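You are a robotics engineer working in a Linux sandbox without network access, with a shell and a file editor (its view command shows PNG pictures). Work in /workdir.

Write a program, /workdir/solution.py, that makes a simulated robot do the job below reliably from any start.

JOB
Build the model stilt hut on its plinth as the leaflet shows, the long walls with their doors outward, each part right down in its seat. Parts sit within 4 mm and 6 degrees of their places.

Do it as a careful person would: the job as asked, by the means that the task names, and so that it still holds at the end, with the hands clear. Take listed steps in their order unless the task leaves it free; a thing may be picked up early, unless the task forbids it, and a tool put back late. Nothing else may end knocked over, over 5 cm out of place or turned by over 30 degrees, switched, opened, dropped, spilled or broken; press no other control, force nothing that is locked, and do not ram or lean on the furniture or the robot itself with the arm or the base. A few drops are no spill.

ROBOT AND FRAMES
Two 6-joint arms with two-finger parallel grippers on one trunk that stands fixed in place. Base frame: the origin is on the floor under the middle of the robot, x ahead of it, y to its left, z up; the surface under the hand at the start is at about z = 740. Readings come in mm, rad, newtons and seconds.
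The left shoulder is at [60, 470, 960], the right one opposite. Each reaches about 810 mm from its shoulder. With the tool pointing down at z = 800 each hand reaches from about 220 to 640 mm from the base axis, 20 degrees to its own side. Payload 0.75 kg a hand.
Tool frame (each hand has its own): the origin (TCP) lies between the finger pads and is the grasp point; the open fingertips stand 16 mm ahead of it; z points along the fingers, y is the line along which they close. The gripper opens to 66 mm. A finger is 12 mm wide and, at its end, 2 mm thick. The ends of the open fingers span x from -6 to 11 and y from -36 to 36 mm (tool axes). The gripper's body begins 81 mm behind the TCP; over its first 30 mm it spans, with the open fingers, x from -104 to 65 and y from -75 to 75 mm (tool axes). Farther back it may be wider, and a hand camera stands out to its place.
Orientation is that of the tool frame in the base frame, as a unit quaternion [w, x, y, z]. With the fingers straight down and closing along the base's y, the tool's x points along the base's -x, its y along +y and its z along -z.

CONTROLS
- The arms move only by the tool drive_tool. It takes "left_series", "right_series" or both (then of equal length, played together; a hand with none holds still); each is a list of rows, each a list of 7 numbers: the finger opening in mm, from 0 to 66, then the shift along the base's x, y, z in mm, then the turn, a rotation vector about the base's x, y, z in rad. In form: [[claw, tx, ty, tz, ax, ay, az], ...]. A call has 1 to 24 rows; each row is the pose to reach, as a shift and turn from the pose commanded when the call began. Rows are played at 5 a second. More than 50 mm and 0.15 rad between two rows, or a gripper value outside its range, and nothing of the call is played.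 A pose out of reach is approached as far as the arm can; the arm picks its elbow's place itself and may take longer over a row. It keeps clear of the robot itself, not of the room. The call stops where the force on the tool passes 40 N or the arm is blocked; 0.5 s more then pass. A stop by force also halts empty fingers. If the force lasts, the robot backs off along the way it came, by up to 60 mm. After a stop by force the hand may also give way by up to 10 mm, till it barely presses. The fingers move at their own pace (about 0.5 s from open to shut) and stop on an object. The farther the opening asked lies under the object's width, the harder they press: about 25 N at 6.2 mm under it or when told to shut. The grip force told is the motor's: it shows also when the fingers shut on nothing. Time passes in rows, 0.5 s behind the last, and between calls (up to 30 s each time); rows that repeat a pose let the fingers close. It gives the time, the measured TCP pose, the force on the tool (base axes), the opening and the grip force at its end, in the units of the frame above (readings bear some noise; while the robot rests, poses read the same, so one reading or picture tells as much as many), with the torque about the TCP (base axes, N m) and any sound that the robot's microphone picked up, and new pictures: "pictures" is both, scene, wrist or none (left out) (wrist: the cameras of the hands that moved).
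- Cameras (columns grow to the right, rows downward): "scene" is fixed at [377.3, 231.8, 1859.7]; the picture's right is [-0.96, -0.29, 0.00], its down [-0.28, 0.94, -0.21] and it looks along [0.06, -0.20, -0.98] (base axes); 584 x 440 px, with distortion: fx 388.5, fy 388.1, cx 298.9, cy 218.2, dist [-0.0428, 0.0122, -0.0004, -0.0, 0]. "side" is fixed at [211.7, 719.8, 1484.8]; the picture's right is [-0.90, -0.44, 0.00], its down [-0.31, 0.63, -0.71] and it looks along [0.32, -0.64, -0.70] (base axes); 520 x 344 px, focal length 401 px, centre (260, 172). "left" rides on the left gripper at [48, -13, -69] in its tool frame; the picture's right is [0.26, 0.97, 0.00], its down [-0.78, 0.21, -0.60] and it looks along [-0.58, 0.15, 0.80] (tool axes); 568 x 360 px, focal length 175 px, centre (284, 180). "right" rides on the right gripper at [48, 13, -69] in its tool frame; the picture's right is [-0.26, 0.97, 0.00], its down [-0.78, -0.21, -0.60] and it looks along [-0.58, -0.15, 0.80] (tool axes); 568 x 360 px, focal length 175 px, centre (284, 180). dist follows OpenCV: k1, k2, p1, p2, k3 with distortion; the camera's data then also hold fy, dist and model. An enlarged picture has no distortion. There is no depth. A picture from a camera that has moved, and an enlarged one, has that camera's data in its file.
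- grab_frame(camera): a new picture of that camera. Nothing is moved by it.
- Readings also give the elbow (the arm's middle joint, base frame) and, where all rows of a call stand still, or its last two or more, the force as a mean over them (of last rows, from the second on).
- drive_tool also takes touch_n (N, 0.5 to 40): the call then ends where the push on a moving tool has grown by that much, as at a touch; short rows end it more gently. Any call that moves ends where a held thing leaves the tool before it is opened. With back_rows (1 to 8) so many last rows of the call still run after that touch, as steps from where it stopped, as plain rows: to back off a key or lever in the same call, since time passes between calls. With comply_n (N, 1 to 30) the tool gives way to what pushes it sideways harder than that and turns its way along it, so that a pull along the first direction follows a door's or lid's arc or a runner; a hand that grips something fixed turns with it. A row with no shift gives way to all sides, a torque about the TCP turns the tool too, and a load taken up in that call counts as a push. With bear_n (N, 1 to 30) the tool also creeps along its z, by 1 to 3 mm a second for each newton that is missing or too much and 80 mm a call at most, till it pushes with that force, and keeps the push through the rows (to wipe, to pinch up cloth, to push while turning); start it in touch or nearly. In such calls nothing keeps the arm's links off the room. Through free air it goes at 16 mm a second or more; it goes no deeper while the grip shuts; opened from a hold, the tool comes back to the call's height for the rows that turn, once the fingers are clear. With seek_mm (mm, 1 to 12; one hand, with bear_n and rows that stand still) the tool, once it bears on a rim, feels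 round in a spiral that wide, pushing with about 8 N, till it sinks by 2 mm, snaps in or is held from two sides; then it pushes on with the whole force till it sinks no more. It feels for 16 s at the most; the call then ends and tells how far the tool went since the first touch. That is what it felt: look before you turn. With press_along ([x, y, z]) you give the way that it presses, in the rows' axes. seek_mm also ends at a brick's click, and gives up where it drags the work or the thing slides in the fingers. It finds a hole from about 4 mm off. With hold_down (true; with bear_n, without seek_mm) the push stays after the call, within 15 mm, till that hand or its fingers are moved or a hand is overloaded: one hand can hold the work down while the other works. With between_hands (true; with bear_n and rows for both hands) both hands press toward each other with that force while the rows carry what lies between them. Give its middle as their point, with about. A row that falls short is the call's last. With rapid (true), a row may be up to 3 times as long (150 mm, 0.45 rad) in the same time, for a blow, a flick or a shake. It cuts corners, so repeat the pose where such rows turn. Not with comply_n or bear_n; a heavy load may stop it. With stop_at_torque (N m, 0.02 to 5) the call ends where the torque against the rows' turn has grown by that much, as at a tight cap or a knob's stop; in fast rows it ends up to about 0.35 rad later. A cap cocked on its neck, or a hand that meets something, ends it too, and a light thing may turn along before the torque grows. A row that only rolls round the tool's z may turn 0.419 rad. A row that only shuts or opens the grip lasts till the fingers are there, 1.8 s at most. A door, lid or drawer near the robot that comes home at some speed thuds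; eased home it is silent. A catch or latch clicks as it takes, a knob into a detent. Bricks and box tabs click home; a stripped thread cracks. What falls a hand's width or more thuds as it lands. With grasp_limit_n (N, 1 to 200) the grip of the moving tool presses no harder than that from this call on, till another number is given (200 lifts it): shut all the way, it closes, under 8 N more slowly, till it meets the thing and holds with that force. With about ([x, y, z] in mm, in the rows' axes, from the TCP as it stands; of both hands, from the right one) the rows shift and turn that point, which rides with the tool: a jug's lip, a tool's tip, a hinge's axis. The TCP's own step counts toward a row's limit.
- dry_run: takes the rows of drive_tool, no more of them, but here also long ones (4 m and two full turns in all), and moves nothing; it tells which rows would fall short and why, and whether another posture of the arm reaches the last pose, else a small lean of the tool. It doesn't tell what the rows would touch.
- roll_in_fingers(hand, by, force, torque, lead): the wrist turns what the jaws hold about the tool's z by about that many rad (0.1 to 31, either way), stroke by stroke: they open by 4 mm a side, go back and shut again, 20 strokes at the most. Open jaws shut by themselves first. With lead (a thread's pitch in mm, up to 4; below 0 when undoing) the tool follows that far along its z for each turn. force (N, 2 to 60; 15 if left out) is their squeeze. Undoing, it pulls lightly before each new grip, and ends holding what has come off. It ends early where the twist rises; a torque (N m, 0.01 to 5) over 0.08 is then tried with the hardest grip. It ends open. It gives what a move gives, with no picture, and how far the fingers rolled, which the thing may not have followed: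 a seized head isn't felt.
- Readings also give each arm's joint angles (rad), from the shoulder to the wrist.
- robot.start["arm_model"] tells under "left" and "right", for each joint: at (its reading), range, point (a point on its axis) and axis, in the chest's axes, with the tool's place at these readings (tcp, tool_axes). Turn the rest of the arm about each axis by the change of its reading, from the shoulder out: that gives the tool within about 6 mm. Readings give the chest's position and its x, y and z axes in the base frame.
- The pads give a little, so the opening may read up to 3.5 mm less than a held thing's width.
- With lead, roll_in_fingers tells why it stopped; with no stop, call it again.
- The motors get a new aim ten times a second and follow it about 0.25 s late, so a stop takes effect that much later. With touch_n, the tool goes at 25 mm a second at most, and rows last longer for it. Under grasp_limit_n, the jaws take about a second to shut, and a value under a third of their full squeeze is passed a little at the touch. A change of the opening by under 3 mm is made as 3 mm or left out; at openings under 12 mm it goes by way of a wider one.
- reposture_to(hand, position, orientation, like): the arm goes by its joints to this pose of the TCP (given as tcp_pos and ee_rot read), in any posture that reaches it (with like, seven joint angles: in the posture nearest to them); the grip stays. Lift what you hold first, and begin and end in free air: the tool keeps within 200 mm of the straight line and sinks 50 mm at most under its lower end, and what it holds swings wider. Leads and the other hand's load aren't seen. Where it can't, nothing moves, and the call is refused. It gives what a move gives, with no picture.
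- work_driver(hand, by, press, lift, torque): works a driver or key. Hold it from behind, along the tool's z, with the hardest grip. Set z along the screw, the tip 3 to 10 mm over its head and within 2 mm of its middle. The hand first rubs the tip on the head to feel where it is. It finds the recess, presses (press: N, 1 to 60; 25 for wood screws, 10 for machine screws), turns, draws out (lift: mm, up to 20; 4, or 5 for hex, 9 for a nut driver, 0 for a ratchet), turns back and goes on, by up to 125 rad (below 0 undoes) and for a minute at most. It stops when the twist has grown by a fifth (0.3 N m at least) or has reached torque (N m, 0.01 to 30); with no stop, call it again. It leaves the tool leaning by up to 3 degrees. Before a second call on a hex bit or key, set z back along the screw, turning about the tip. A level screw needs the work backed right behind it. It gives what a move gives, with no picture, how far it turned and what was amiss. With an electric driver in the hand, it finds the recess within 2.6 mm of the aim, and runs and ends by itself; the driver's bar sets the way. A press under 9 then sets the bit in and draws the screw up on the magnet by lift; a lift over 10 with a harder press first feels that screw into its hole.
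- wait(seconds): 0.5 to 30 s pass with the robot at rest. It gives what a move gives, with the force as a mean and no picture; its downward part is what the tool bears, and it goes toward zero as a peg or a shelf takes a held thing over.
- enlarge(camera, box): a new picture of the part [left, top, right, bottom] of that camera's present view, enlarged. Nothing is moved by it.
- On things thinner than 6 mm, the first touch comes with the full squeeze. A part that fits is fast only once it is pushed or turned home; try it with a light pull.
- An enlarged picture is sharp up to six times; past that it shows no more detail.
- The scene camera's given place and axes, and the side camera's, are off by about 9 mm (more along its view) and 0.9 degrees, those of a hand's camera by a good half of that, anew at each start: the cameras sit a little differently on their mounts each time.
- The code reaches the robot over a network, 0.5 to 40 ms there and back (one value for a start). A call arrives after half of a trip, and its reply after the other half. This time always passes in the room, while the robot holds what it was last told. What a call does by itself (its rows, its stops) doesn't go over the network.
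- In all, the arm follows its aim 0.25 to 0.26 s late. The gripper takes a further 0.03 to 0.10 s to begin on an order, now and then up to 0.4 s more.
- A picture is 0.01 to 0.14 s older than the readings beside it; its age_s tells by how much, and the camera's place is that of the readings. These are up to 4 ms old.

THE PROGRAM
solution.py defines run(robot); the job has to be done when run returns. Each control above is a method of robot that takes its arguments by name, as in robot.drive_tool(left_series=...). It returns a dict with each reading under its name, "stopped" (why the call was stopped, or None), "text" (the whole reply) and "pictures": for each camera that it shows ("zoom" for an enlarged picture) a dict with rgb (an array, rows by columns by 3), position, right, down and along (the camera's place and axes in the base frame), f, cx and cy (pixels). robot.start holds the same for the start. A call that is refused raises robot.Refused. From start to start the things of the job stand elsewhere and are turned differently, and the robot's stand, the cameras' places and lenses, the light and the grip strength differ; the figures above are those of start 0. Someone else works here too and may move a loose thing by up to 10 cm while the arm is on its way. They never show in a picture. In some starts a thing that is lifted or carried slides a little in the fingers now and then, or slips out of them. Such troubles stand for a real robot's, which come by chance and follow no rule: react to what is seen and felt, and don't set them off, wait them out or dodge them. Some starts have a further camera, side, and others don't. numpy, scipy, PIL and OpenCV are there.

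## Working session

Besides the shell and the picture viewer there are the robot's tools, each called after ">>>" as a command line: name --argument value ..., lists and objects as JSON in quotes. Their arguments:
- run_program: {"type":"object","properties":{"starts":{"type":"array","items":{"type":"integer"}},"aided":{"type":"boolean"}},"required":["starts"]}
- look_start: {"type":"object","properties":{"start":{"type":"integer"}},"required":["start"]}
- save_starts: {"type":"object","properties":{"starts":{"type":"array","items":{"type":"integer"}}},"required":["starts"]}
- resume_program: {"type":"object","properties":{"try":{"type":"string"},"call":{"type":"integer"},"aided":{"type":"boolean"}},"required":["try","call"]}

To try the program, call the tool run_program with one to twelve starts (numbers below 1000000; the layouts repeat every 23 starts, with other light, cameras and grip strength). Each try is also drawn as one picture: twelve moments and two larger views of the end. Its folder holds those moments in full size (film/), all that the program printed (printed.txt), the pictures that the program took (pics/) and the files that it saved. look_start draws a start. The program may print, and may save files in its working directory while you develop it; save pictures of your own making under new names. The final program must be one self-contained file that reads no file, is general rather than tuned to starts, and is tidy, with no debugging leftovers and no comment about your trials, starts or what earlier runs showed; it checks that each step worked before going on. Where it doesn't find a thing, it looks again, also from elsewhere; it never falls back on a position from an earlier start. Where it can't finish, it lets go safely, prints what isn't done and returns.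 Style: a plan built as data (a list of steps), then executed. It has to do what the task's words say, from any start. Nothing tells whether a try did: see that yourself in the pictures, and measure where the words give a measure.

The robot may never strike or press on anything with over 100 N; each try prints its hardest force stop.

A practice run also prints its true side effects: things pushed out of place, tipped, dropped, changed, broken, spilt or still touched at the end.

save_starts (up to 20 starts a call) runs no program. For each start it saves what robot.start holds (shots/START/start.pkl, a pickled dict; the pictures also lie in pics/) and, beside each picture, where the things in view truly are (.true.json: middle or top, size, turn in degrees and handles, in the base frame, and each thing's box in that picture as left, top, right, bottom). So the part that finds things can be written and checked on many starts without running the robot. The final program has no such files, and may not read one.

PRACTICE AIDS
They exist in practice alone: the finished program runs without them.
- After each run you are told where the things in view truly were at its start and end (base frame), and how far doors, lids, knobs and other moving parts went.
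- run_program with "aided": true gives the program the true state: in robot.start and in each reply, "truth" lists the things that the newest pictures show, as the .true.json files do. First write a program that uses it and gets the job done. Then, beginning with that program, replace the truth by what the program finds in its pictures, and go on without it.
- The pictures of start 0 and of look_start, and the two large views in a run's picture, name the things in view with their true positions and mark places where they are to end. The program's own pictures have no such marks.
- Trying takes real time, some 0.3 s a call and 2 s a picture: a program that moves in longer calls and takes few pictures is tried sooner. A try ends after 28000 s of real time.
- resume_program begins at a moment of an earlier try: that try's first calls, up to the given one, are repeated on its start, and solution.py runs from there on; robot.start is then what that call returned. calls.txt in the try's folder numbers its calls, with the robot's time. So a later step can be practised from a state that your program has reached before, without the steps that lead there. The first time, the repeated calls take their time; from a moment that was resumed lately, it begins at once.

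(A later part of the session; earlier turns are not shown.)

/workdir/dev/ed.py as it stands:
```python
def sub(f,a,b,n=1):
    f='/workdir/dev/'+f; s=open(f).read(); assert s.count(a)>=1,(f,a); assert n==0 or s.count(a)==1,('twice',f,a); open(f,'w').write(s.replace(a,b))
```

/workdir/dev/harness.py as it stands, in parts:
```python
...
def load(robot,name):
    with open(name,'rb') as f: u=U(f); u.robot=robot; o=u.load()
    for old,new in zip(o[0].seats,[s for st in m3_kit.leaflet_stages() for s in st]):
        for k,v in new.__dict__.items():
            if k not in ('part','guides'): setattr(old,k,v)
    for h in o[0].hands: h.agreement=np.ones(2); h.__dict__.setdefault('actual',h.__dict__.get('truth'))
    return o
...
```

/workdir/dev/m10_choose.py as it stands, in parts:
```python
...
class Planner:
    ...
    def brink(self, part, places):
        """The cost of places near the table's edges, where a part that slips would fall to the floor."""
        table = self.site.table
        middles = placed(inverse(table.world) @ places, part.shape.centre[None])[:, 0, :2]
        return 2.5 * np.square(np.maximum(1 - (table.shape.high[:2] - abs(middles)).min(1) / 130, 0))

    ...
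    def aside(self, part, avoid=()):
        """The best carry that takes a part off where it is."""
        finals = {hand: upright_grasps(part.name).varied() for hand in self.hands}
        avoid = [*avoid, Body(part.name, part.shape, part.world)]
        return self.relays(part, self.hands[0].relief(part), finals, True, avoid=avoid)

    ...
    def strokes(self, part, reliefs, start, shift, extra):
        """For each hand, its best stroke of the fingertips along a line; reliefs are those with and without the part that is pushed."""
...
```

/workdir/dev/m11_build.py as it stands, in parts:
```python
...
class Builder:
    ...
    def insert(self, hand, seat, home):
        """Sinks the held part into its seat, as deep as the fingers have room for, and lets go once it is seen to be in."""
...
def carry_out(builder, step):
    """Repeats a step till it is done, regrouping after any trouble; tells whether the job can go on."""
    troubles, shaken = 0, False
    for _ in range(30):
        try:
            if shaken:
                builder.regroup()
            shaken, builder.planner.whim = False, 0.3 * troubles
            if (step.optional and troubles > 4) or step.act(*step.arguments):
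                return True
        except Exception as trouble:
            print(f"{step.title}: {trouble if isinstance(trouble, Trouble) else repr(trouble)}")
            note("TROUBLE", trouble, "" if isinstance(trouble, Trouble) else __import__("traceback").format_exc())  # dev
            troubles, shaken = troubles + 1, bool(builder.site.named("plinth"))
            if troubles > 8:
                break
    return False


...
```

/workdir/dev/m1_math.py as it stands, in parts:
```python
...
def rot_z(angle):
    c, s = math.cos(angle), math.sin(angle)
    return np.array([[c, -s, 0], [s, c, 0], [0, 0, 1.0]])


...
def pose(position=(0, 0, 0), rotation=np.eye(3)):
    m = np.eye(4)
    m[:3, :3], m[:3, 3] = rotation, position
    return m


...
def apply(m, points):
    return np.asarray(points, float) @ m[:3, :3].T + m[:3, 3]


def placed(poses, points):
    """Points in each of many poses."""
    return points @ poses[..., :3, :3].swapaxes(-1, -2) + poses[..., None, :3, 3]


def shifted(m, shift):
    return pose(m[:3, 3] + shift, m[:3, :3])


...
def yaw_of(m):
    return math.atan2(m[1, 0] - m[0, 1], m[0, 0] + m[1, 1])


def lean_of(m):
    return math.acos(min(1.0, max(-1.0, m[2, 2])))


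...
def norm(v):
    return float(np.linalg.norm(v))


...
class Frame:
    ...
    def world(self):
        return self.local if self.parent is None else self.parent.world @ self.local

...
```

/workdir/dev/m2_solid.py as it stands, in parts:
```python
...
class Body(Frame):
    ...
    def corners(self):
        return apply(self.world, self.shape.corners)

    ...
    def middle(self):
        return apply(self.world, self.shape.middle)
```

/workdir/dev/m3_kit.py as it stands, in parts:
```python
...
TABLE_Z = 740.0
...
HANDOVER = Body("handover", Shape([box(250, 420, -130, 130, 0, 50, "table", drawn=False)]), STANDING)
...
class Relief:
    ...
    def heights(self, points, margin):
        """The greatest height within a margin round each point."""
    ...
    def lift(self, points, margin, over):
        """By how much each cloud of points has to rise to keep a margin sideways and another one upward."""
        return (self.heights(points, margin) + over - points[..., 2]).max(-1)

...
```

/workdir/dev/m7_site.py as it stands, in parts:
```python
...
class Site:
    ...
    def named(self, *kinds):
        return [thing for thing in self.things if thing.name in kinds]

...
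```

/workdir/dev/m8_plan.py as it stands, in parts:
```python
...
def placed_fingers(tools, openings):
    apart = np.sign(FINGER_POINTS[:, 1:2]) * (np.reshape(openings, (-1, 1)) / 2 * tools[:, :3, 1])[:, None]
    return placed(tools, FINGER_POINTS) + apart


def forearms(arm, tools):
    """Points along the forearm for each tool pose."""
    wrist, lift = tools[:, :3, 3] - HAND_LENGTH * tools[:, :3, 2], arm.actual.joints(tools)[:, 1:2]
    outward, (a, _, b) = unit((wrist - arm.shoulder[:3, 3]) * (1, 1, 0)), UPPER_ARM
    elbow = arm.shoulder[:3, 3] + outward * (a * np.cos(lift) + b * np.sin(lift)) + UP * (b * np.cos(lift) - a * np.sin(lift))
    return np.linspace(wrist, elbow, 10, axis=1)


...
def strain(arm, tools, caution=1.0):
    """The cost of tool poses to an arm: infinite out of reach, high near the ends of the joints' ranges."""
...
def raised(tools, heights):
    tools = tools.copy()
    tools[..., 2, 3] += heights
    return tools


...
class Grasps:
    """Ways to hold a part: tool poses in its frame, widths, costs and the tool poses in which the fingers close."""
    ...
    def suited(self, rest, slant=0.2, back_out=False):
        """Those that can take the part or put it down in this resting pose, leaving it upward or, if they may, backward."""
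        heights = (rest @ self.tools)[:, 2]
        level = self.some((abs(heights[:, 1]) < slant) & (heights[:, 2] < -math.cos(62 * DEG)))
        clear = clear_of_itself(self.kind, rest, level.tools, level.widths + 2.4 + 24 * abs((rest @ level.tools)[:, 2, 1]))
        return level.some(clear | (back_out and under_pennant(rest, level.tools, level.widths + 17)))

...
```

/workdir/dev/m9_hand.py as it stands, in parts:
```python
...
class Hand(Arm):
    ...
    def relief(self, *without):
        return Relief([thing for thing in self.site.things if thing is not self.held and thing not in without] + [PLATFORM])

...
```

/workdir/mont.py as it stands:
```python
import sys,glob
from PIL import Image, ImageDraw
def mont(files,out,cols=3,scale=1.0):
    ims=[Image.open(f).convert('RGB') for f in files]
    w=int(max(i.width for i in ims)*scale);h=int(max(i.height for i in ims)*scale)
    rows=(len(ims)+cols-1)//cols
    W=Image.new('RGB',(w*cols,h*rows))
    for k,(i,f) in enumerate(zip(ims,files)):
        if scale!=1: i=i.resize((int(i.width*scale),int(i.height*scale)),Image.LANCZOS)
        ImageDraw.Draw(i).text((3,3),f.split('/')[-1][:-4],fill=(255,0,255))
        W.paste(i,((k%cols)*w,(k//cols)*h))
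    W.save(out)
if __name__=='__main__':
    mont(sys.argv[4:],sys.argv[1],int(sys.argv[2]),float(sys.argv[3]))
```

```bash
cd /workdir; for s in 329 338 344; do echo "#### $s"; sed -n '/STEP 12/,$p' runs/095_start$s/log.txt | grep "^==\|TROUBLE\|OVERT\|STEP\|^deck" | cut -c1-150 | tail -42; done; python3 mont.py v/a.png 2 1.2 runs/095_start338/film/11_*.png runs/095_start344/film/11_*.png
```

```text
#### 329
deck [(0.88, 827, -272, 767, 107, 'T'), (0.73, 788, 542, 767, 122, 'T'), (0.73, 789, -255, 833, 88, 'T')]
== examine railing [ 424.88 -343.41  739.99]
== search left ((480, 260, 960), 0, 0, 0)
deck [(0.55, 498, 121, 833, 0, 'r'), (0.53, 495, 126, 834, 164, 'r'), (0.46, 481, 138, 830, 105, 'T')]
== search left ((480, 260, 960), -90, 0, 0)
deck [(0.61, 469, -374, 797, 164, 'r'), (0.57, 386, -518, 748, 164, 'r'), (0.53, 346, -518, 748, 164, 'r')]
== search left ((400, 330, 960), 90, 0, 0)
deck [(0.59, 224, 331, 805, 99, 'T'), (0.5, 170, 263, 751, 12, 'T'), (0.5, 201, 257, 775, 71, 'T')]
== search left ((330, 230, 1000), -40, 0, 180)
deck [(0.74, 244, 236, 823, 64, 'T'), (0.66, 232, 242, 829, 85, 'T'), (0.65, 229, 239, 827, 89, 'T')]
== search left ((470, 60, 1000), -60, 25, 90)
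deck [(0.75, 493, 56, 772, 164, 'r'), (0.74, 493, 56, 772, 164, 'r'), (0.65, 704, -527, 748, 164, 'r')]
== search right ((480, 260, 960), 0, 0, 0)
deck [(0.11, 542, 29, 787, 70, 'T'), (0.08, 523, -1, 810, 87, 'T'), (0.08, 520, -5, 800, 61, 'T')]
== search right ((480, 260, 960), -90, 0, 0)
deck [(0.96, 499, 105, 841, 0, 'r'), (0.82, 503, 246, 795, 147, 'T'), (0.78, 496, 334, 748, 164, 'r')]
== examine deck [498.74 105.19 833.52]
== search right ((400, 330, 960), 90, 0, 0)
deck [(0.71, 214, -269, 769, 84, 'T'), (0.39, 191, -276, 772, 92, 'T'), (0.09, 257, -265, 835, 69, 'T')]
== search right ((330, 230, 1000), -40, 0, 180)
deck [(0.86, 211, 6, 770, 88, 'T'), (0.65, 202, 10, 768, 110, 'T'), (0.64, 215, -284, 773, 86, 'T')]
== examine deck [218.98   5.62 769.59]
  OVERTURNED
TROUBLE no part can be brought to the place of the front deck board 
deck [(0.83, 824, -277, 768, 97, 'T'), (0.78, 808, -259, 770, 97, 'T'), (0.76, 789, -255, 832, 90, 'T')]
== examine railing [ 424.82 -343.94  739.99]
== search left ((480, 260, 960), 0, 0, 0)
deck [(0.61, 494, 124, 834, 164, 'r'), (0.52, 497, 122, 833, 0, 'r'), (0.48, 498, 122, 834, 164, 'r')]
== search left ((480, 260, 960), -90, 0, 0)
deck [(0.57, 740, -514, 748, 164, 'r'), (0.54, 509, -119, 748, 164, 'r'), (0.53, 496, 80, 863, 93, 'T')]
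== search left ((400, 330, 960), 90, 0, 0)
deck [(0.73, 264, 305, 850, 164, 'r'), (0.64, 208, 333, 770, 87, 'T'), (0.64, 200, 346, 775, 154, 'T')]
== search left ((330, 230, 1000), -40, 0, 180)
deck [(0.58, 207, 423, 771, 94, 'T'), (0.53, 234, 238, 826, 89, 'T'), (0.52, 187, 466, 749, 18, 'T')]
== search left ((470, 60, 1000), -60, 25, 90)
deck [(0.65, 718, -525, 748, 164, 'r'), (0.62, 756, -525, 748, 164, 'r'), (0.57, 497, 36, 772, 0, 'r')]
== search right ((480, 260, 960), 0, 0, 0)
deck [(0.02, 505, -47, 853, 86, 'T'), (0.0, 527, 4, 801, 70, 'T'), (-0.0, 510, 5, 788, 29, 'T')]
== search right ((480, 260, 960), -90, 0, 0)
deck [(1.04, 499, 105, 841, 0, 'r'), (0.93, 494, 134, 830, 73, 'T'), (0.8, 496, 337, 748, 164, 'r')]
== examine deck [498.95 105.4  833.62]
== front deck board left cost 3.12 tilt 12.0 at [14.22  0.   17.4 ]   t 1071.3
#### 338
== examine deck [544.83  86.62 763.97]
== suspects ['deck']
== RELAY end right cost 3.84 tilt 12.0 at [ 0.29  0.   42.18]   t 648.8
== RELAY wall right cost 3.79 tilt 12.0 at [ 3.62  0.   42.  ]   t 683.0
== RELAY stairs left cost 4.08 tilt 12.0 at [ 0.   -5.71 22.78]   t 728.9
== RELAY roof right cost 4.06 tilt 0.0 at [ 0.   5.  17.2]   t 772.0
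== RELAY wall right cost 4.03 tilt 0.0 at [ 2.   0.  41.8]   t 804.2
TROUBLE no part can be brought to the place of the back deck board 
== examine deck [440.09 -95.37 740.  ]
== examine deck [545.96  87.85 757.6 ]
== RELAY deck right cost 5.88 tilt 12.0 at [ 6.98  0.   17.4 ]  FROM 16 TO 0 t 878.0
== back deck board right cost 1.94 tilt 0.0 at [-8.6  0.  17.2]   t 908.4
STEP 13 art_8_(deck) call 931
== RAKE deck left cost 10.97 [-24.5  -42.44   0.  ]
deck [(1.66, 537, 46, 748, 164, 'r'), (1.58, 540, 50, 748, 0, 'r'), (1.44, 538, 43, 748, 164, 'r')]
== examine deck [539.14  64.14 793.29]
deck [(1.66, 537, 46, 748, 164, 'r'), (1.57, 540, 50, 748, 0, 'r'), (1.44, 538, 43, 748, 164, 'r')]
== examine deck [539.25  64.15 792.62]
deck [(1.66, 537, 46, 748, 164, 'r'), (1.57, 540, 50, 748, 0, 'r'), (1.44, 538, 43, 748, 164, 'r')]
== examine deck [537.09  60.56 796.94]
== search left ((480, 260, 960), 0, 0, 0)
deck [(1.23, 532, 57, 772, 164, 'r'), (1.15, 518, 16, 772, 164, 'r'), (1.12, 542, 36, 748, 164, 'r')]
== examine deck [534.18  56.34 779.17]
  OVERTURNED
TROUBLE no part can be brought to the place of the front deck board 
== examine deck [534.7   46.78 763.05]
TROUBLE no part can be brought to the place of the front deck board 
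== examine deck [536.08  47.14 763.04]
TROUBLE no part can be brought to the place of the front deck board 
== examine deck [535.89  47.19 760.89]
TROUBLE no part can be brought to the place of the front deck board 
== examine deck [535.89  47.27 760.89]
TROUBLE no part can be brought to the place of the front deck board 
== examine deck [535.85  47.1  760.89]
TROUBLE no part can be brought to the place of the front deck board 
== examine deck [535.92  47.25 760.89]
TROUBLE no part can be brought to the place of the front deck board 
== examine deck [535.96  47.22 760.89]
TROUBLE no part can be brought to the place of the front deck board 
== examine deck [535.8   47.07 760.89]
TROUBLE no part can be brought to the place of the front deck board 
TROUBLE gave up
#### 344
== search right ((480, 260, 960), -90, 0, 0)
deck [(0.16, 365, -320, 826, 111, 'T'), (0.05, 333, -311, 770, 95, 'T'), (0.04, 369, -314, 829, 86, 'T')]
== search right ((400, 330, 960), 90, 0, 0)
deck [(0.54, 332, -298, 832, 91, 'T'), (0.46, 335, -300, 830, 109, 'T'), (0.43, 336, -298, 830, 86, 'T')]
== search right ((330, 230, 1000), -40, 0, 180)
deck [(0.46, 338, -101, 830, 90, 'T'), (0.46, 331, -93, 832, 98, 'T'), (0.45, 338, -100, 831, 91, 'T')]
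== search right ((470, 60, 1000), -60, 25, 90)
deck [(0.32, 341, -201, 769, 91, 'T'), (0.17, 380, -181, 829, 97, 'T'), (0.11, 383, -194, 821, 84, 'T')]
== RELAY deck left cost 10.41 tilt 0.0 at [-8.6  0.  17.2]   t 1297.4
== back deck board right cost 4.63 tilt 46.0 at [25.57  0.   17.6 ]   t 1340.6
TROUBLE the deck has slipped out of the fingers 
deck [(1.81, 416, 37, 748, 0, 'r'), (1.68, 413, 36, 756, 8, 'T'), (1.65, 416, 36, 748, 164, 'r'), (1.51, 409, 35, 769, 24, 'T')]
== examine deck [411.91  33.57 762.01]
deck [(1.14, 922, 400, 771, 57, 'T'), (0.9, 915, 390, 768, 123, 'T'), (0.88, 926, -458, 763, 133, 'T')]
== search left ((480, 260, 960), 0, 0, 0)
deck [(0.4, 354, 436, 828, 104, 'T'), (0.37, 354, 437, 831, 101, 'T'), (0.36, 366, 431, 830, 108, 'T')]
== search left ((480, 260, 960), -90, 0, 0)
deck [(0.98, 394, -597, 748, 164, 'r'), (0.85, 698, -598, 748, 164, 'r'), (0.85, 346, -598, 748, 164, 'r')]
== examine deck [ 394.28 -598.98  755.19]
== search left ((400, 330, 960), 90, 0, 0)
deck [(0.52, 335, 296, 832, 88, 'T'), (0.45, 346, 297, 830, 94, 'T'), (0.44, 334, 296, 833, 85, 'T')]
== search left ((330, 230, 1000), -40, 0, 180)
deck [(0.84, 340, 210, 833, 84, 'T'), (0.84, 340, 212, 833, 84, 'T'), (0.82, 334, 143, 770, 83, 'T')]
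== search left ((470, 60, 1000), -60, 25, 90)
deck [(0.86, 939, -503, 748, 164, 'r'), (0.77, 939, -539, 748, 164, 'r'), (0.68, 623, -606, 748, 164, 'r')]
== search right ((480, 260, 960), 0, 0, 0)
deck [(0.06, 594, -65, 774, 124, 'T'), (0.05, 511, -43, 794, 21, 'T'), (0.04, 505, -94, 833, 88, 'T')]
== search right ((480, 260, 960), -90, 0, 0)
deck [(0.07, 367, -314, 831, 83, 'T'), (0.06, 371, -312, 832, 95, 'T'), (0.05, 370, -313, 833, 85, 'T')]
== search right ((400, 330, 960), 90, 0, 0)
deck [(0.49, 339, -288, 833, 88, 'T'), (0.47, 336, -295, 830, 86, 'T'), (0.43, 335, -287, 832, 92, 'T')]
== search right ((330, 230, 1000), -40, 0, 180)
deck [(0.56, 330, -88, 830, 96, 'T'), (0.54, 322, -80, 829, 85, 'T'), (0.51, 324, -91, 829, 87, 'T')]
== search right ((470, 60, 1000), -60, 25, 90)
deck [(0.19, 344, -186, 801, 95, 'T'), (0.09, 335, -202, 777, 61, 'T'), (0.05, 384, -187, 819, 101, 'T')]
== RELAY end right cost 3.76 tilt 12.0 at [ 0.    0.29 28.18]   t 1489.9
== RAKE deck left cost 4.65 [-14.59 -82.72   0.  ]
deck [(1.8, 405, -30, 748, 0, 'r'), (1.71, 402, -30, 755, 2, 'T'), (1.7, 404, -31, 748, 164, 'r'), (1.68, 400, -31, 761, 14, 'T')]
== examine deck [401.84 -30.63 747.83]
== RELAY deck right cost 12.01 tilt 12.0 at [-56.62   0.    17.4 ]   t 1565.9
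TROUBLE the deck has slipped out of the fingers 
    if not carry_out(b,step): note('TROUBLE gave up'); print('gave up',step.title); carry_out(b,plan[-1]); break
```

View /workdir/v/a.png

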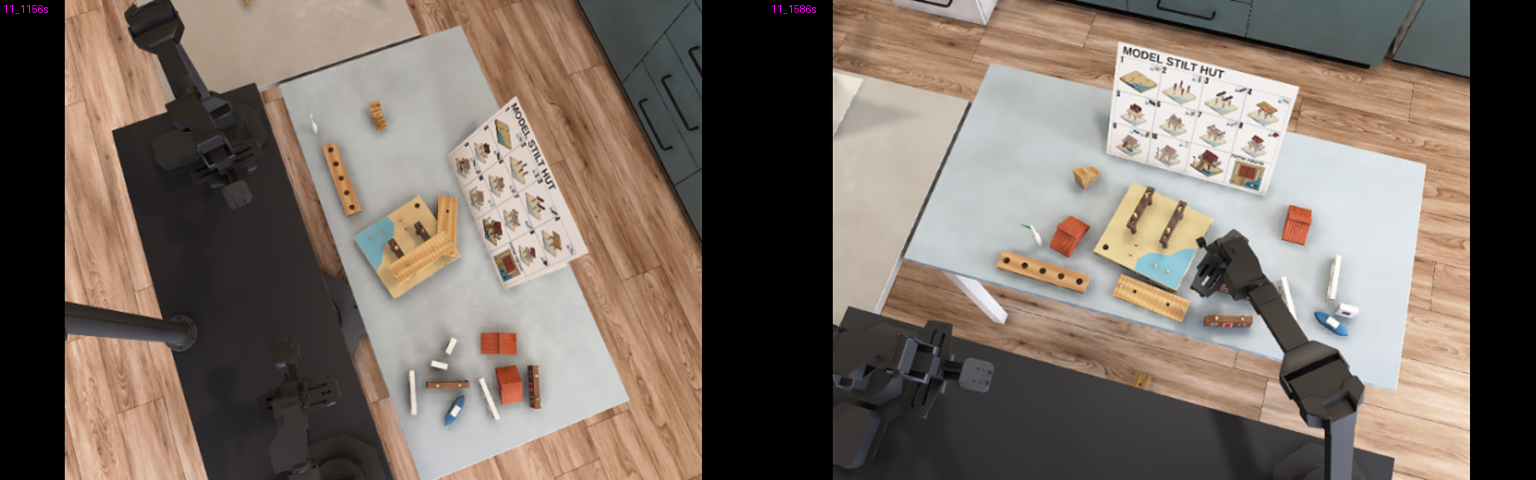

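```bash
cd /workdir; grep -n "examine deck" -A6 runs/095_start338/log.txt | tail -16 | cut -c1-200; ls runs/095_start338/fits | tail -4; cat > dev/t76.py <<'E'
import sys; sys.path.insert(0,'/workdir/dev')
from m11_build import *
import harness,time
class R: pass
b,n=harness.load(R(),'/workdir/runs/095_start338/ck13.pkl')
site=b.site; pl=b.planner
for t in site.things: print(t.name,t.middle.round(),round(yaw_of(t.world)/DEG),round(lean_of(t.world)/DEG),t.parent is site.plinth)
d=[t for t in site.named('deck') if t.parent is None][0]
print(d.world.round(2), pl.aside(d).cost)
E
cd v; python3 ../dev/t76.py; cd ..; python3 mont.py v/a.png 1 1.0 $(ls runs/095_start338/fits/*look* | tail -3)
```

```text
--
1270:== examine deck [535.96  47.22 760.89]
1271-  alone 0.91 [ 0.27 -0.04 -0.05  0.02 -0.02  0.09]
1272-  votes deck 0.91 0.94 ([0.94, 0.95], 3185)
1273-  #142 look t1292
1274-  each []
1275-  look deck [  0.91 254.44] vote 0.94 all [  0.98 189.76] bias [ 0.54  0.02  0.14 -0.02 -0.05  0.05] sd [0.76 0.71 0.2  0.07 0.07 0.26]
1276-  planks True 16 [0.179, 0.201, 0.224]
--
1280:== examine deck [535.8   47.07 760.89]
1281-  alone 0.85 [ 0.01  0.17  0.03 -0.01  0.01 -0.06]
1282-  alone 0.85 [ 0.01  0.17  0.03 -0.01  0.01 -0.06]
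1283-  alone 0.85 [-0.03  0.23 -0.08 -0.02  0.02 -0.08]
1284-  alone 0.85 [-0.03  0.4  -0.48  0.14  0.08 -0.06]
1285-  votes deck 0.84 0.95 ([0.95, 0.96], 2928)
1286-  #144 look t1309
141_review.jpg
142_look.jpg
143_review.jpg
144_look.jpg
plinth [414.  31. 756.] -166 0 False
rack [306. 280. 749.] 90 0 False
leaflet [699.  39. 871.] 0 0 False
stilt [373.  36. 785.] -61 0 True
stilt [455.  56. 785.] -16 0 True
stilt [394. -45. 785.] -31 0 True
stilt [475. -26. 785.] -1 0 True
roof [ 552. -303.  762.] 69 0 False
roof [ 537. -411.  763.] 168 0 False
beam [466.  15. 827.] -166 0 True
beam [384.  -5. 827.] 13 1 True
wall [ 383. -353.  769.] -19 0 False
wall [ 595. -437.  769.] -110 0 False
stairs [467. 420. 775.] 4 0 False
boat [ 377. -422.  752.] 36 0 False
railing [ 291. -340.  756.] 162 0 False
railing [ 471. -423.  756.] -178 0 False
end [ 380. -298.  765.] 56 0 False
end [ 426. -264.  764.] 133 0 False
flag [288. 434. 796.] 98 0 False
deck [431. -23. 833.] 14 1 True
deck [547.  89. 765.] -117 13 False
[[ -0.44   0.87   0.21 545.87]
 [ -0.89  -0.46   0.04  88.49]
 [  0.14  -0.17   0.98 757.59]
 [  0.     0.     0.     1.  ]] inf
```

View /workdir/v/a.png

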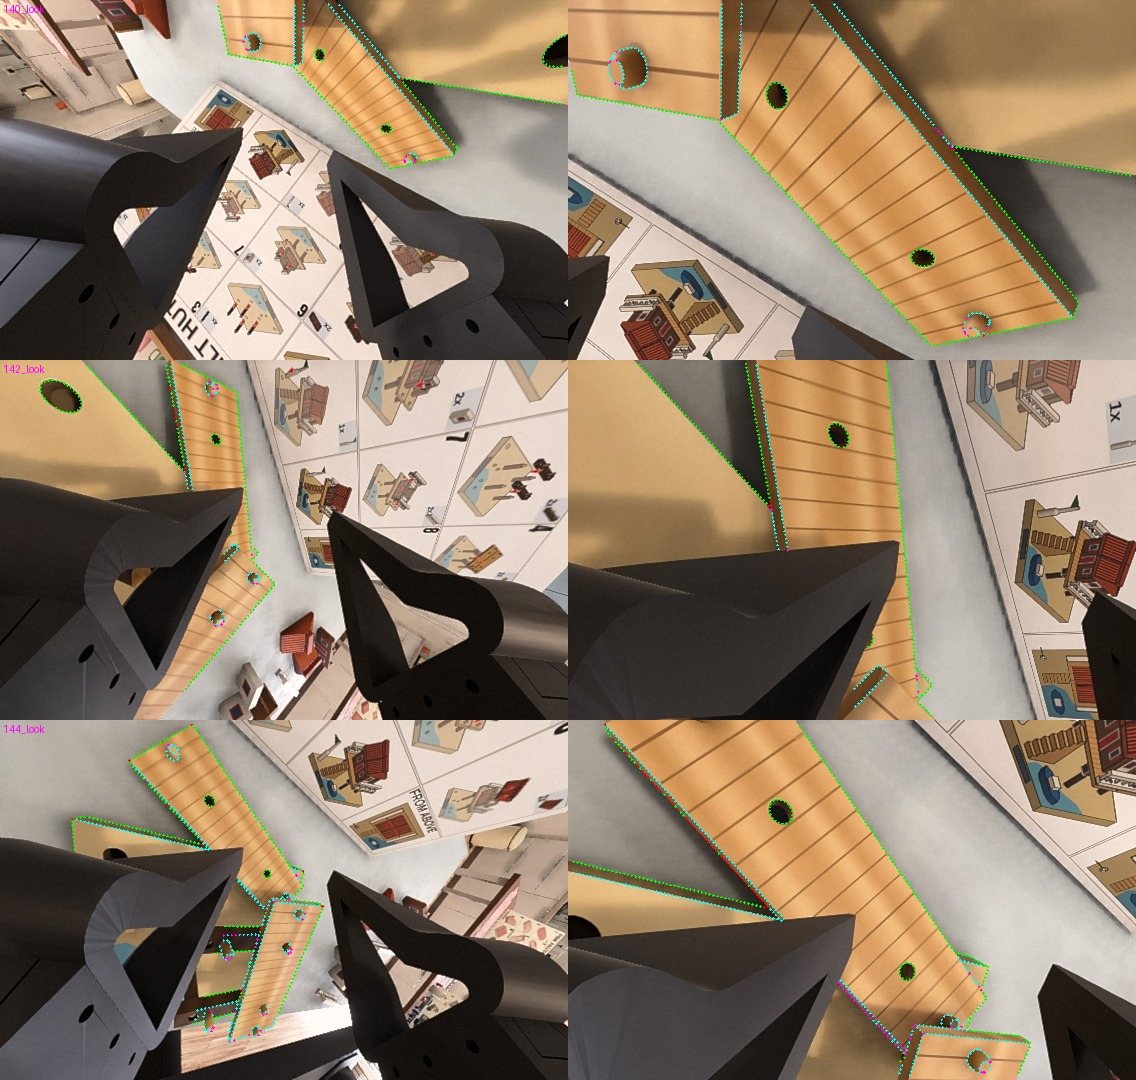

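```bash
cd /workdir; cat >> dev/t76.py <<'E'
rel=b.hands[0].relief(d)
g0=Grasps.of('deck',[d.world,STANDING],0.5); g1=g0.suited(d.world,0.5); g2=g1.suited(STANDING,0.3); print(len(g0),len(g1),len(g2))
for name,g in (('all',g0),('suited',g2)):
  for h in b.hands:
    T=d.world@g.tools; s=np.maximum(strain(h,T),strain(h,raised(T,30))); ok=np.isfinite(s)
    f=rel.lift(placed_fingers(T,np.minimum(g.widths+9,66)),2,1.0); p=rel.lift(placed(T,PALM_POINTS[h.side]),8,4); a=rel.lift(forearms(h,T),44,45)
    print(name,h.name,'reach',ok.sum(),'fingers',(ok&(f<1.5)).sum(),'palm',(ok&(p<1.5)).sum(),'arm',(ok&(a<1.5)).sum(),'all',(ok&(f<1.5)&(p<1.5)&(a<1.5)).sum())
    m=np.maximum(f,np.maximum(p,a)); 
    for i in np.argsort(np.where(ok,m,1e9))[:5]: print('   ',g.tools[i,:3,3].round(),round(lean_of(-g.tools[i])/DEG),f[i].round(1),p[i].round(1),a[i].round(1))
E
cd v; python3 ../dev/t76.py | tail -28
```

```text
 [ -0.89  -0.46   0.04  88.49]
 [  0.14  -0.17   0.98 757.59]
 [  0.     0.     0.     1.  ]] inf
1338 951 378
all left reach 0 fingers 0 palm 0 arm 0 all 0
    [-46.  -0.  15.] 65 -4.8 72.8 12.8
    [-46.   0.  14.] 65 -3.8 73.8 13.8
    [-36.  -0.  14.] 65 -4.8 80.0 12.8
    [-36.   0.  13.] 65 -3.8 81.0 13.8
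    [-25.   0.  12.] 65 -4.8 87.3 12.8
all right reach 146 fingers 0 palm 0 arm 142 all 0
    [60.  0. 15.] 40 28.3 11.2 -69.0
    [57.  0. 18.] 40 25.9 29.2 -71.5
    [58. -0. 17.] 40 27.3 30.5 -70.1
    [50.  0. 14.] 46 30.9 20.9 -54.9
    [51. -0. 14.] 48 32.5 24.8 -50.8
suited left reach 0 fingers 0 palm 0 arm 0 all 0
    [ 6. -0. 17.] 54 20.9 70.1 -28.2
    [38. -0. 18.] 54 39.5 56.5 -33.8
    [49. -0. 17.] 54 35.2 56.4 -36.4
    [-48.  -0.  18.] 48 -4.8 -12.7 -33.0
    [-48.  -0.  17.] 48 -3.8 -11.7 -32.1
suited right reach 11 fingers 0 palm 0 arm 11 all 0
    [60.  0. 15.] 40 28.3 11.2 -69.0
    [57.  0. 18.] 40 25.9 29.2 -71.5
    [57.  0. 18.] 46 30.5 39.2 -59.5
    [47.  0. 18.] 46 28.1 40.8 -57.9
    [48. -0. 17.] 48 29.7 43.9 -53.7
```

```bash
cd /workdir; cat > dev/t77.py <<'E'
import sys; sys.path.insert(0,'/workdir/dev')
from m11_build import *
import harness,time
class R: pass
b,n=harness.load(R(),'/workdir/runs/095_start338/ck13.pkl')
site=b.site; self=b.planner
part=[t for t in site.named('deck') if t.parent is None][0]
if len(sys.argv)>1: part.local=pose((535.9,47.2,760.9),rot_z(3*DEG)@part.local[:3,:3])
with_it, without = self.hands[0].relief(), self.hands[0].relief(part)
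points, centre = apply(part.world, part.shape.start), apply(part.world, part.shape.centre)
beside = self.hands[0].relief(part, *(thing for thing in self.site.things if thing.corners[:, 2].min() > points[:, 2].max()))
print('now',beside.lift(points,0,0))
def plight(shift):
    crowded = np.mean([(without.heights(points + shift, margin) > TABLE_Z).mean() for margin in (0, 12, 28)])
    return 10 * crowded + norm((centre + shift - HANDOVER.middle)[:2]) / 50 + 2 * self.brink(part, shifted(part.world, shift)[None])[0]
for heading, length in itertools.product(range(0, 360, 20), (35, 70)):
    along, aside, _ = ((points - centre) @ rot_z(heading * DEG)).T
    way, met = rot_z(heading * DEG)[:, 0], abs(aside) < 10
    start, shift = centre + (along[met].min(initial=0) - 14) * way, (length + 14) * way
    start[2] = without.heights(np.linspace(start, start + shift, 30), 7).max() + 5
    blocked = beside.lift(points + np.linspace(8 * way, length * way, 8)[:, None], 0, 0).max()
    print(heading,length,round(blocked,1),start.round(),points[met, 2].max(initial=0).round(),round(plight(length*way)-plight(0*way),1),[round(s.cost,1) for s in self.strokes(part, (with_it, without), start, shift,0)])
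E
cd v; python3 ../dev/t77.py | head -1;  python3 ../dev/t77.py 1
```

```text
now -0.7876658491585431
now 35.47490751080477
0 35 13.8 [489.  47. 769.] 776.0 0.6 [np.float64(inf), np.float64(inf)]
0 70 74.0 [489.  47. 769.] 776.0 1.5 [np.float64(inf), np.float64(inf)]
20 35 10.4 [482.  28. 769.] 778.0 0.3 [np.float64(inf), np.float64(inf)]
20 70 67.2 [482.  28. 769.] 778.0 1.3 [np.float64(inf), np.float64(inf)]
40 35 0.2 [467. -11. 846.] 783.0 0.4 [np.float64(1.2), np.float64(1.1)]
40 70 44.9 [467. -11. 846.] 783.0 0.7 [np.float64(1.2), np.float64(2.0)]
60 35 -1.2 [485. -41. 846.] 787.0 -0.1 [np.float64(1.9), np.float64(1.1)]
60 70 14.1 [485. -41. 846.] 787.0 -0.5 [np.float64(1.7), np.float64(1.7)]
80 35 -1.1 [518. -57. 839.] 778.0 -0.1 [np.float64(3.0), np.float64(1.1)]
80 70 -1.1 [518. -57. 839.] 778.0 -0.2 [np.float64(2.6), np.float64(1.7)]
100 35 -0.1 [550. -29. 745.] 772.0 -0.0 [np.float64(inf), np.float64(inf)]
100 70 -0.1 [550. -29. 745.] 772.0 0.2 [np.float64(inf), np.float64(inf)]
120 35 2.0 [563.   2. 745.] 772.0 0.1 [np.float64(inf), np.float64(inf)]
120 70 48.7 [563.   2. 769.] 772.0 0.3 [np.float64(inf), np.float64(inf)]
140 35 35.5 [571.  19. 745.] 773.0 0.3 [np.float64(inf), np.float64(inf)]
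140 70 51.6 [571.  19. 769.] 773.0 1.5 [np.float64(inf), np.float64(inf)]
160 35 51.2 [577.  33. 745.] 775.0 0.4 [np.float64(inf), np.float64(inf)]
160 70 54.8 [577.  33. 769.] 775.0 2.6 [np.float64(3.9), np.float64(inf)]
180 35 47.7 [584.  47. 745.] 776.0 1.0 [np.float64(inf), np.float64(inf)]
180 70 58.0 [584.  47. 769.] 776.0 3.4 [np.float64(4.6), np.float64(inf)]
200 35 46.5 [591.  67. 745.] 778.0 1.1 [np.float64(inf), np.float64(inf)]
200 70 60.8 [591.  67. 769.] 778.0 3.3 [np.float64(3.8), np.float64(inf)]
220 35 45.1 [607. 106. 745.] 783.0 0.5 [np.float64(inf), np.float64(inf)]
220 70 49.7 [607. 106. 745.] 783.0 1.8 [np.float64(inf), np.float64(inf)]
240 35 46.3 [588. 136. 745.] 787.0 -0.3 [np.float64(2.0), np.float64(inf)]
240 70 45.3 [588. 136. 745.] 787.0 -0.5 [np.float64(3.2), np.float64(inf)]
260 35 46.3 [555. 152. 745.] 778.0 -1.0 [np.float64(1.4), np.float64(inf)]
260 70 45.2 [555. 152. 745.] 778.0 -3.3 [np.float64(2.1), np.float64(inf)]
280 35 43.4 [523. 124. 745.] 772.0 -1.2 [np.float64(2.9), np.float64(inf)]
280 70 43.4 [523. 124. 745.] 772.0 -3.6 [np.float64(inf), np.float64(inf)]
300 35 34.3 [510.  93. 769.] 772.0 -1.1 [np.float64(1.5), np.float64(inf)]
300 70 34.3 [510.  93. 769.] 772.0 -1.9 [np.float64(2.2), np.float64(inf)]
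320 35 34.3 [503.  76. 769.] 773.0 0.3 [np.float64(1.6), np.float64(inf)]
320 70 44.6 [503.  76. 769.] 773.0 0.5 [np.float64(2.8), np.float64(inf)]
340 35 10.3 [496.  62. 769.] 775.0 0.8 [np.float64(2.0), np.float64(inf)]
340 70 67.0 [496.  62. 769.] 775.0 1.6 [np.float64(3.7), np.float64(inf)]
```

```bash
cd /workdir; python3 - <<'E'
import sys; sys.path.insert(0,'dev')
from ed import sub
sub('m11_build.py','''    for _ in range(30):
        try:
            if shaken:''','''    for _ in range(45):
        try:
            if shaken:''')
sub('m11_build.py','False, 0.3 * troubles','False, 0.3 * min(troubles, 8)')
sub('m11_build.py','if troubles > 8:','if troubles > 14:')
E
echo '{"cap":900,"last":13}' > dev/cfg.json
```

```text
(no output)
```

>>> run_program --starts '[327]'

```text
start 327: the program ran to its end; ended at 510 s after 481 calls; force stops 0; side effects: none; picture: runs/096_start327/film.png
truly, at the start (base frame, mm): hut plinth middle [531.0, 44.0, 755.0], turned -93.0 degrees; dark stilt middle [347.0, 324.0, 782.0], turned -96.0 degrees; dark stilt middle [342.0, 278.0, 782.0], turned -96.0 degrees; dark stilt middle [338.0, 233.0, 782.0], turned -96.0 degrees; dark stilt middle [333.0, 187.0, 782.0], turned -96.0 degrees; dark beam middle [522.0, 235.0, 754.0], turned -51.0 degrees; deck board middle [623.0, 494.0, 747.0], turned 69.0 degrees; long wall middle [344.0, -233.0, 768.0], turned -95.0 degrees; white end wall middle [507.0, -139.0, 764.0], turned -71.0 degrees; roof half middle [338.0, -74.0, 762.0], turned 102.0 degrees; white railing middle [643.0, -389.0, 756.0], turned -43.0 degrees; dark beam middle [355.0, 42.0, 754.0], turned -45.0 degrees; deck board middle [489.0, 436.0, 747.0], turned -94.0 degrees;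 long wall middle [451.0, -160.0, 768.0], turned -84.0 degrees; white end wall middle [400.0, -224.0, 764.0], turned 84.0 degrees; roof half middle [677.0, -249.0, 762.0], turned -86.0 degrees
truly, at the end (base frame, mm): hut plinth middle [532.0, 44.0, 755.0], turned -93.0 degrees; dark stilt middle [603.0, 87.0, 784.0], turned -18.0 degrees; dark stilt middle [515.0, 7.0, 784.0], turned -16.0 degrees; dark stilt middle [519.0, 91.0, 784.0], turned 160.0 degrees; dark stilt middle [599.0, 3.0, 784.0], turned -168.0 degrees; dark beam middle [561.0, 89.0, 826.0], turned -93.0 degrees; deck board middle [623.0, 494.0, 747.0], turned 69.0 degrees; long wall middle [335.0, -206.0, 768.0], turned 86.0 degrees; white end wall middle [507.0, -139.0, 764.0], turned -71.0 degrees; roof half middle [338.0, -74.0, 762.0], turned 102.0 degrees; white railing middle [643.0, -389.0, 756.0], turned -43.0 degrees; dark beam middle [557.0, 5.0, 826.0], turned -93.0 degrees; deck board middle [588.0, 45.0, 833.0], turned 88.0 degrees; long wall middle [451.0, -160.0, 768.0], turned -84.0 degrees; white end wall middle [400.0, -224.0, 764.0], turned 84.0 degrees; roof half middle [555.0, -356.0, 762.0], turned -28.0 degrees
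```

View /workdir/runs/094_start327/film.png

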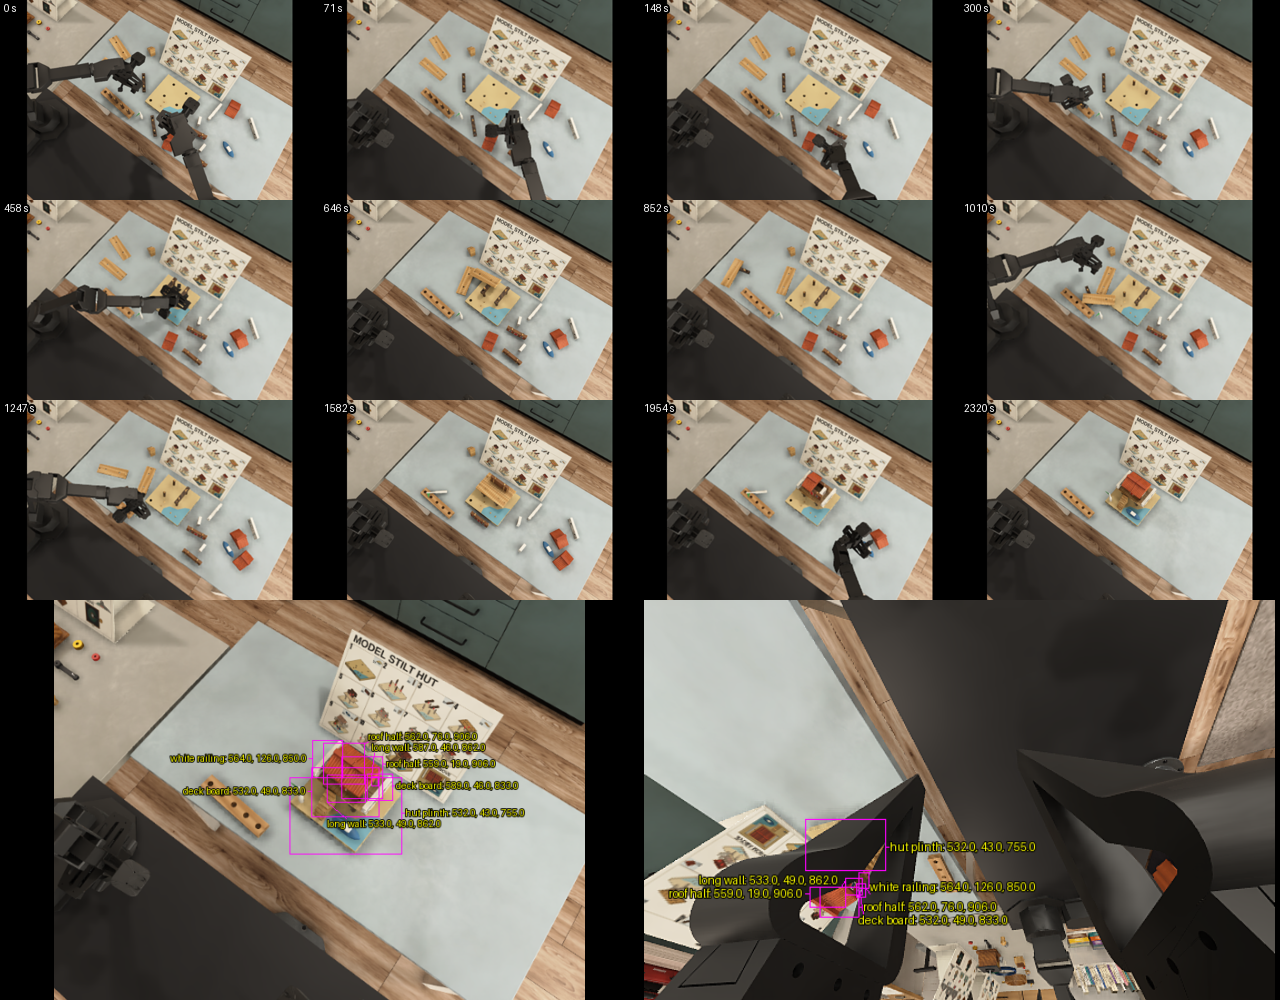

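```bash
cd /workdir; R=runs/094_start327; awk '$2>455 && $2<640 && $4=="grab_frame"{printf "%s@%s ",$1,$2}' $R/calls.txt; echo; ls $R/pics | grep png | sort -n | awk -F_ '$1>=440 && $1<=640' | tr '\n' ' '; grep "^==\|rests\|least" runs/096_start327/log.txt | tail -4
```

```text
429@458.3 434@470.5 440@472.9 452@492.9 458@506.3 477@526.9 487@532.5 492@539.7 498@542.3 513@563.2 519@567.6 532@575.9 537@579.7 541@585.8 543@586.0 546@590.8 548@591.1 550@591.2 552@591.4 554@591.6 556@591.8 558@592.0 560@592.2 562@592.4 568@601.4 578@611.9 582@622.1 586@625.1 589@629.3 591@629.7 594@635.4 596@635.8 598@636.0 600@636.2 602@636.4 604@636.6 606@636.8 608@637.0 610@637.2 
443_left.png 444_zoom.png 457_left.png 458_zoom.png 463_left.png 464_zoom.png 468_left.png 469_zoom.png 470_zoom.png 474_left.png 475_zoom.png 476_zoom.png 487_left.png 488_zoom.png 493_left.png 494_zoom.png 513_scene.png 514_zoom.png 515_zoom.png 516_zoom.png 517_zoom.png 518_zoom.png 519_zoom.png 520_zoom.png 521_zoom.png 523_left.png 524_zoom.png 525_zoom.png 528_left.png 529_zoom.png 530_zoom.png 534_left.png 535_zoom.png 536_zoom.png 550_left.png 551_zoom.png 556_left.png 557_zoom.png 569_left.png 570_zoom.png 574_left.png 575_zoom.png 579_left.png 580_zoom.png 581_left.png 582_zoom.png 584_left.png 585_zoom.png 586_left.png 587_zoom.png 588_left.png 589_zoom.png 590_left.png 591_zoom.png 592_left.png 593_zoom.png 594_left.png 595_zoom.png 596_left.png 597_zoom.png 598_left.png 599_zoom.png 600_left.png 601_zoom.png 606_scene.png 607_zoom.png 608_zoom.png 609_zoom.png 610_zoom.png 611_zoom.png 612_zoom.png 613_zoom.png 614_zoom.png 616_left.png 617_zoom.png 618_zoom.png 620_left.png 621_zoom.png 622_zoom.png 624_left.png 625_zoom.png 627_left.png 628_zoom.png 629_left.png 630_zoom.png 633_left.png 634_zoom.png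 635_left.png 636_zoom.png 637_left.png 638_zoom.png 639_left.png 640_zoom.png == right beam left cost 3.01 tilt 40.0 at [ 0.    6.67 15.16]   t 420.3
  rests 0.31 seen 0.38 least 0.0 lift 0.0
== back deck board left cost 4.83 tilt 51.0 at [-26.16   0.    16.98]   t 460.1
  rests 3.86 seen 3.89 least 0.0 lift 0.0
```

```bash
cd /workdir; ls; ls bak | tail -5; cat dev/build.py; wc -l dev/m*.py
```

```text
bak
dev
mont.py
pics
runs
shots
solution.py
start0
stats.py
v
r086
r088
r092
r094
solution_r052.py
"concatenates the modules into one self-contained file"
import re,glob,sys
parts=[]
for f in sorted(glob.glob('/workdir/dev/m[0-9]*_*.py'),key=lambda f:int(re.search(r'/m(\d+)_',f).group(1))):
    lines=[l for l in open(f).read().split('\n') if not re.match(r'from m\d+_\w+ import \*',l) and not l.rstrip().endswith('# dev')]
    parts.append('\n'.join(lines).strip('\n'))
head=open('/workdir/dev/head.txt').read()
open(sys.argv[1] if len(sys.argv)>1 else '/workdir/solution.py','w').write(head+'\n\n\n'.join(parts)+'\n')
   365 dev/m10_choose.py
   459 dev/m11_build.py
   132 dev/m1_math.py
   116 dev/m2_solid.py
   222 dev/m3_kit.py
   289 dev/m4_vision.py
   267 dev/m5_find.py
   250 dev/m6_arm.py
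   263 dev/m7_site.py
   222 dev/m8_plan.py
   436 dev/m9_hand.py
  3021 total
```

```bash
cd /workdir; python3 dev/build.py; grep -n "note(\|show(\|# dev\|truth" solution.py; python3 -c "import solution; print('ok')"; diff bak/r094/solution.py solution.py; mkdir -p bak/r097; cp solution.py dev/m*.py bak/r097/; python3 -m pyflakes solution.py 2>&1 | head
```

```text
ok
1670c1670,1671
<     bites = sorted({min(bite, 2 * height - 1.2) for bite in (9, 15, 24, 38)})
---
>     slant = abs(centre[2, axis])
>     bites = sorted({min(bite, 2 * height - gap) for bite in (9, 15, 24, 38) for gap in (1.2, 1.2 + 5 * round(slant, 1))})
1684,1685c1685,1686
<         cost = 70 / (area + 1) + (lever / 36) ** 2
<         yield tools[area > 30], np.full(len(tools), 2 * half[axis])[area > 30], cost[area > 30]
---
>         cost, enough = 70 / (area + 1) + (lever / 36) ** 2, area > 30 - 50 * round(slant, 1)
>         yield tools[enough], np.full(enough.sum(), 2 * half[axis]), cost[enough]
2206c2207
<     return Grasps.of(kind, [first, second], 0.5).suited(first, 0.5).suited(second, 0.2, kind == "flag" and second is STANDING)
---
>     return Grasps.of(kind, [first, second], 0.5).suited(first, 0.5).suited(second, 0.3, kind == "flag" and second is STANDING)
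2963c2964
<     for _ in range(30):
---
>     for _ in range(45):
2967c2968
<             shaken, builder.planner.whim = False, 0.3 * troubles
---
>             shaken, builder.planner.whim = False, 0.3 * min(troubles, 8)
2973c2974
<             if troubles > 8:
---
>             if troubles > 14:
python3.13: No module named pyflakes
```

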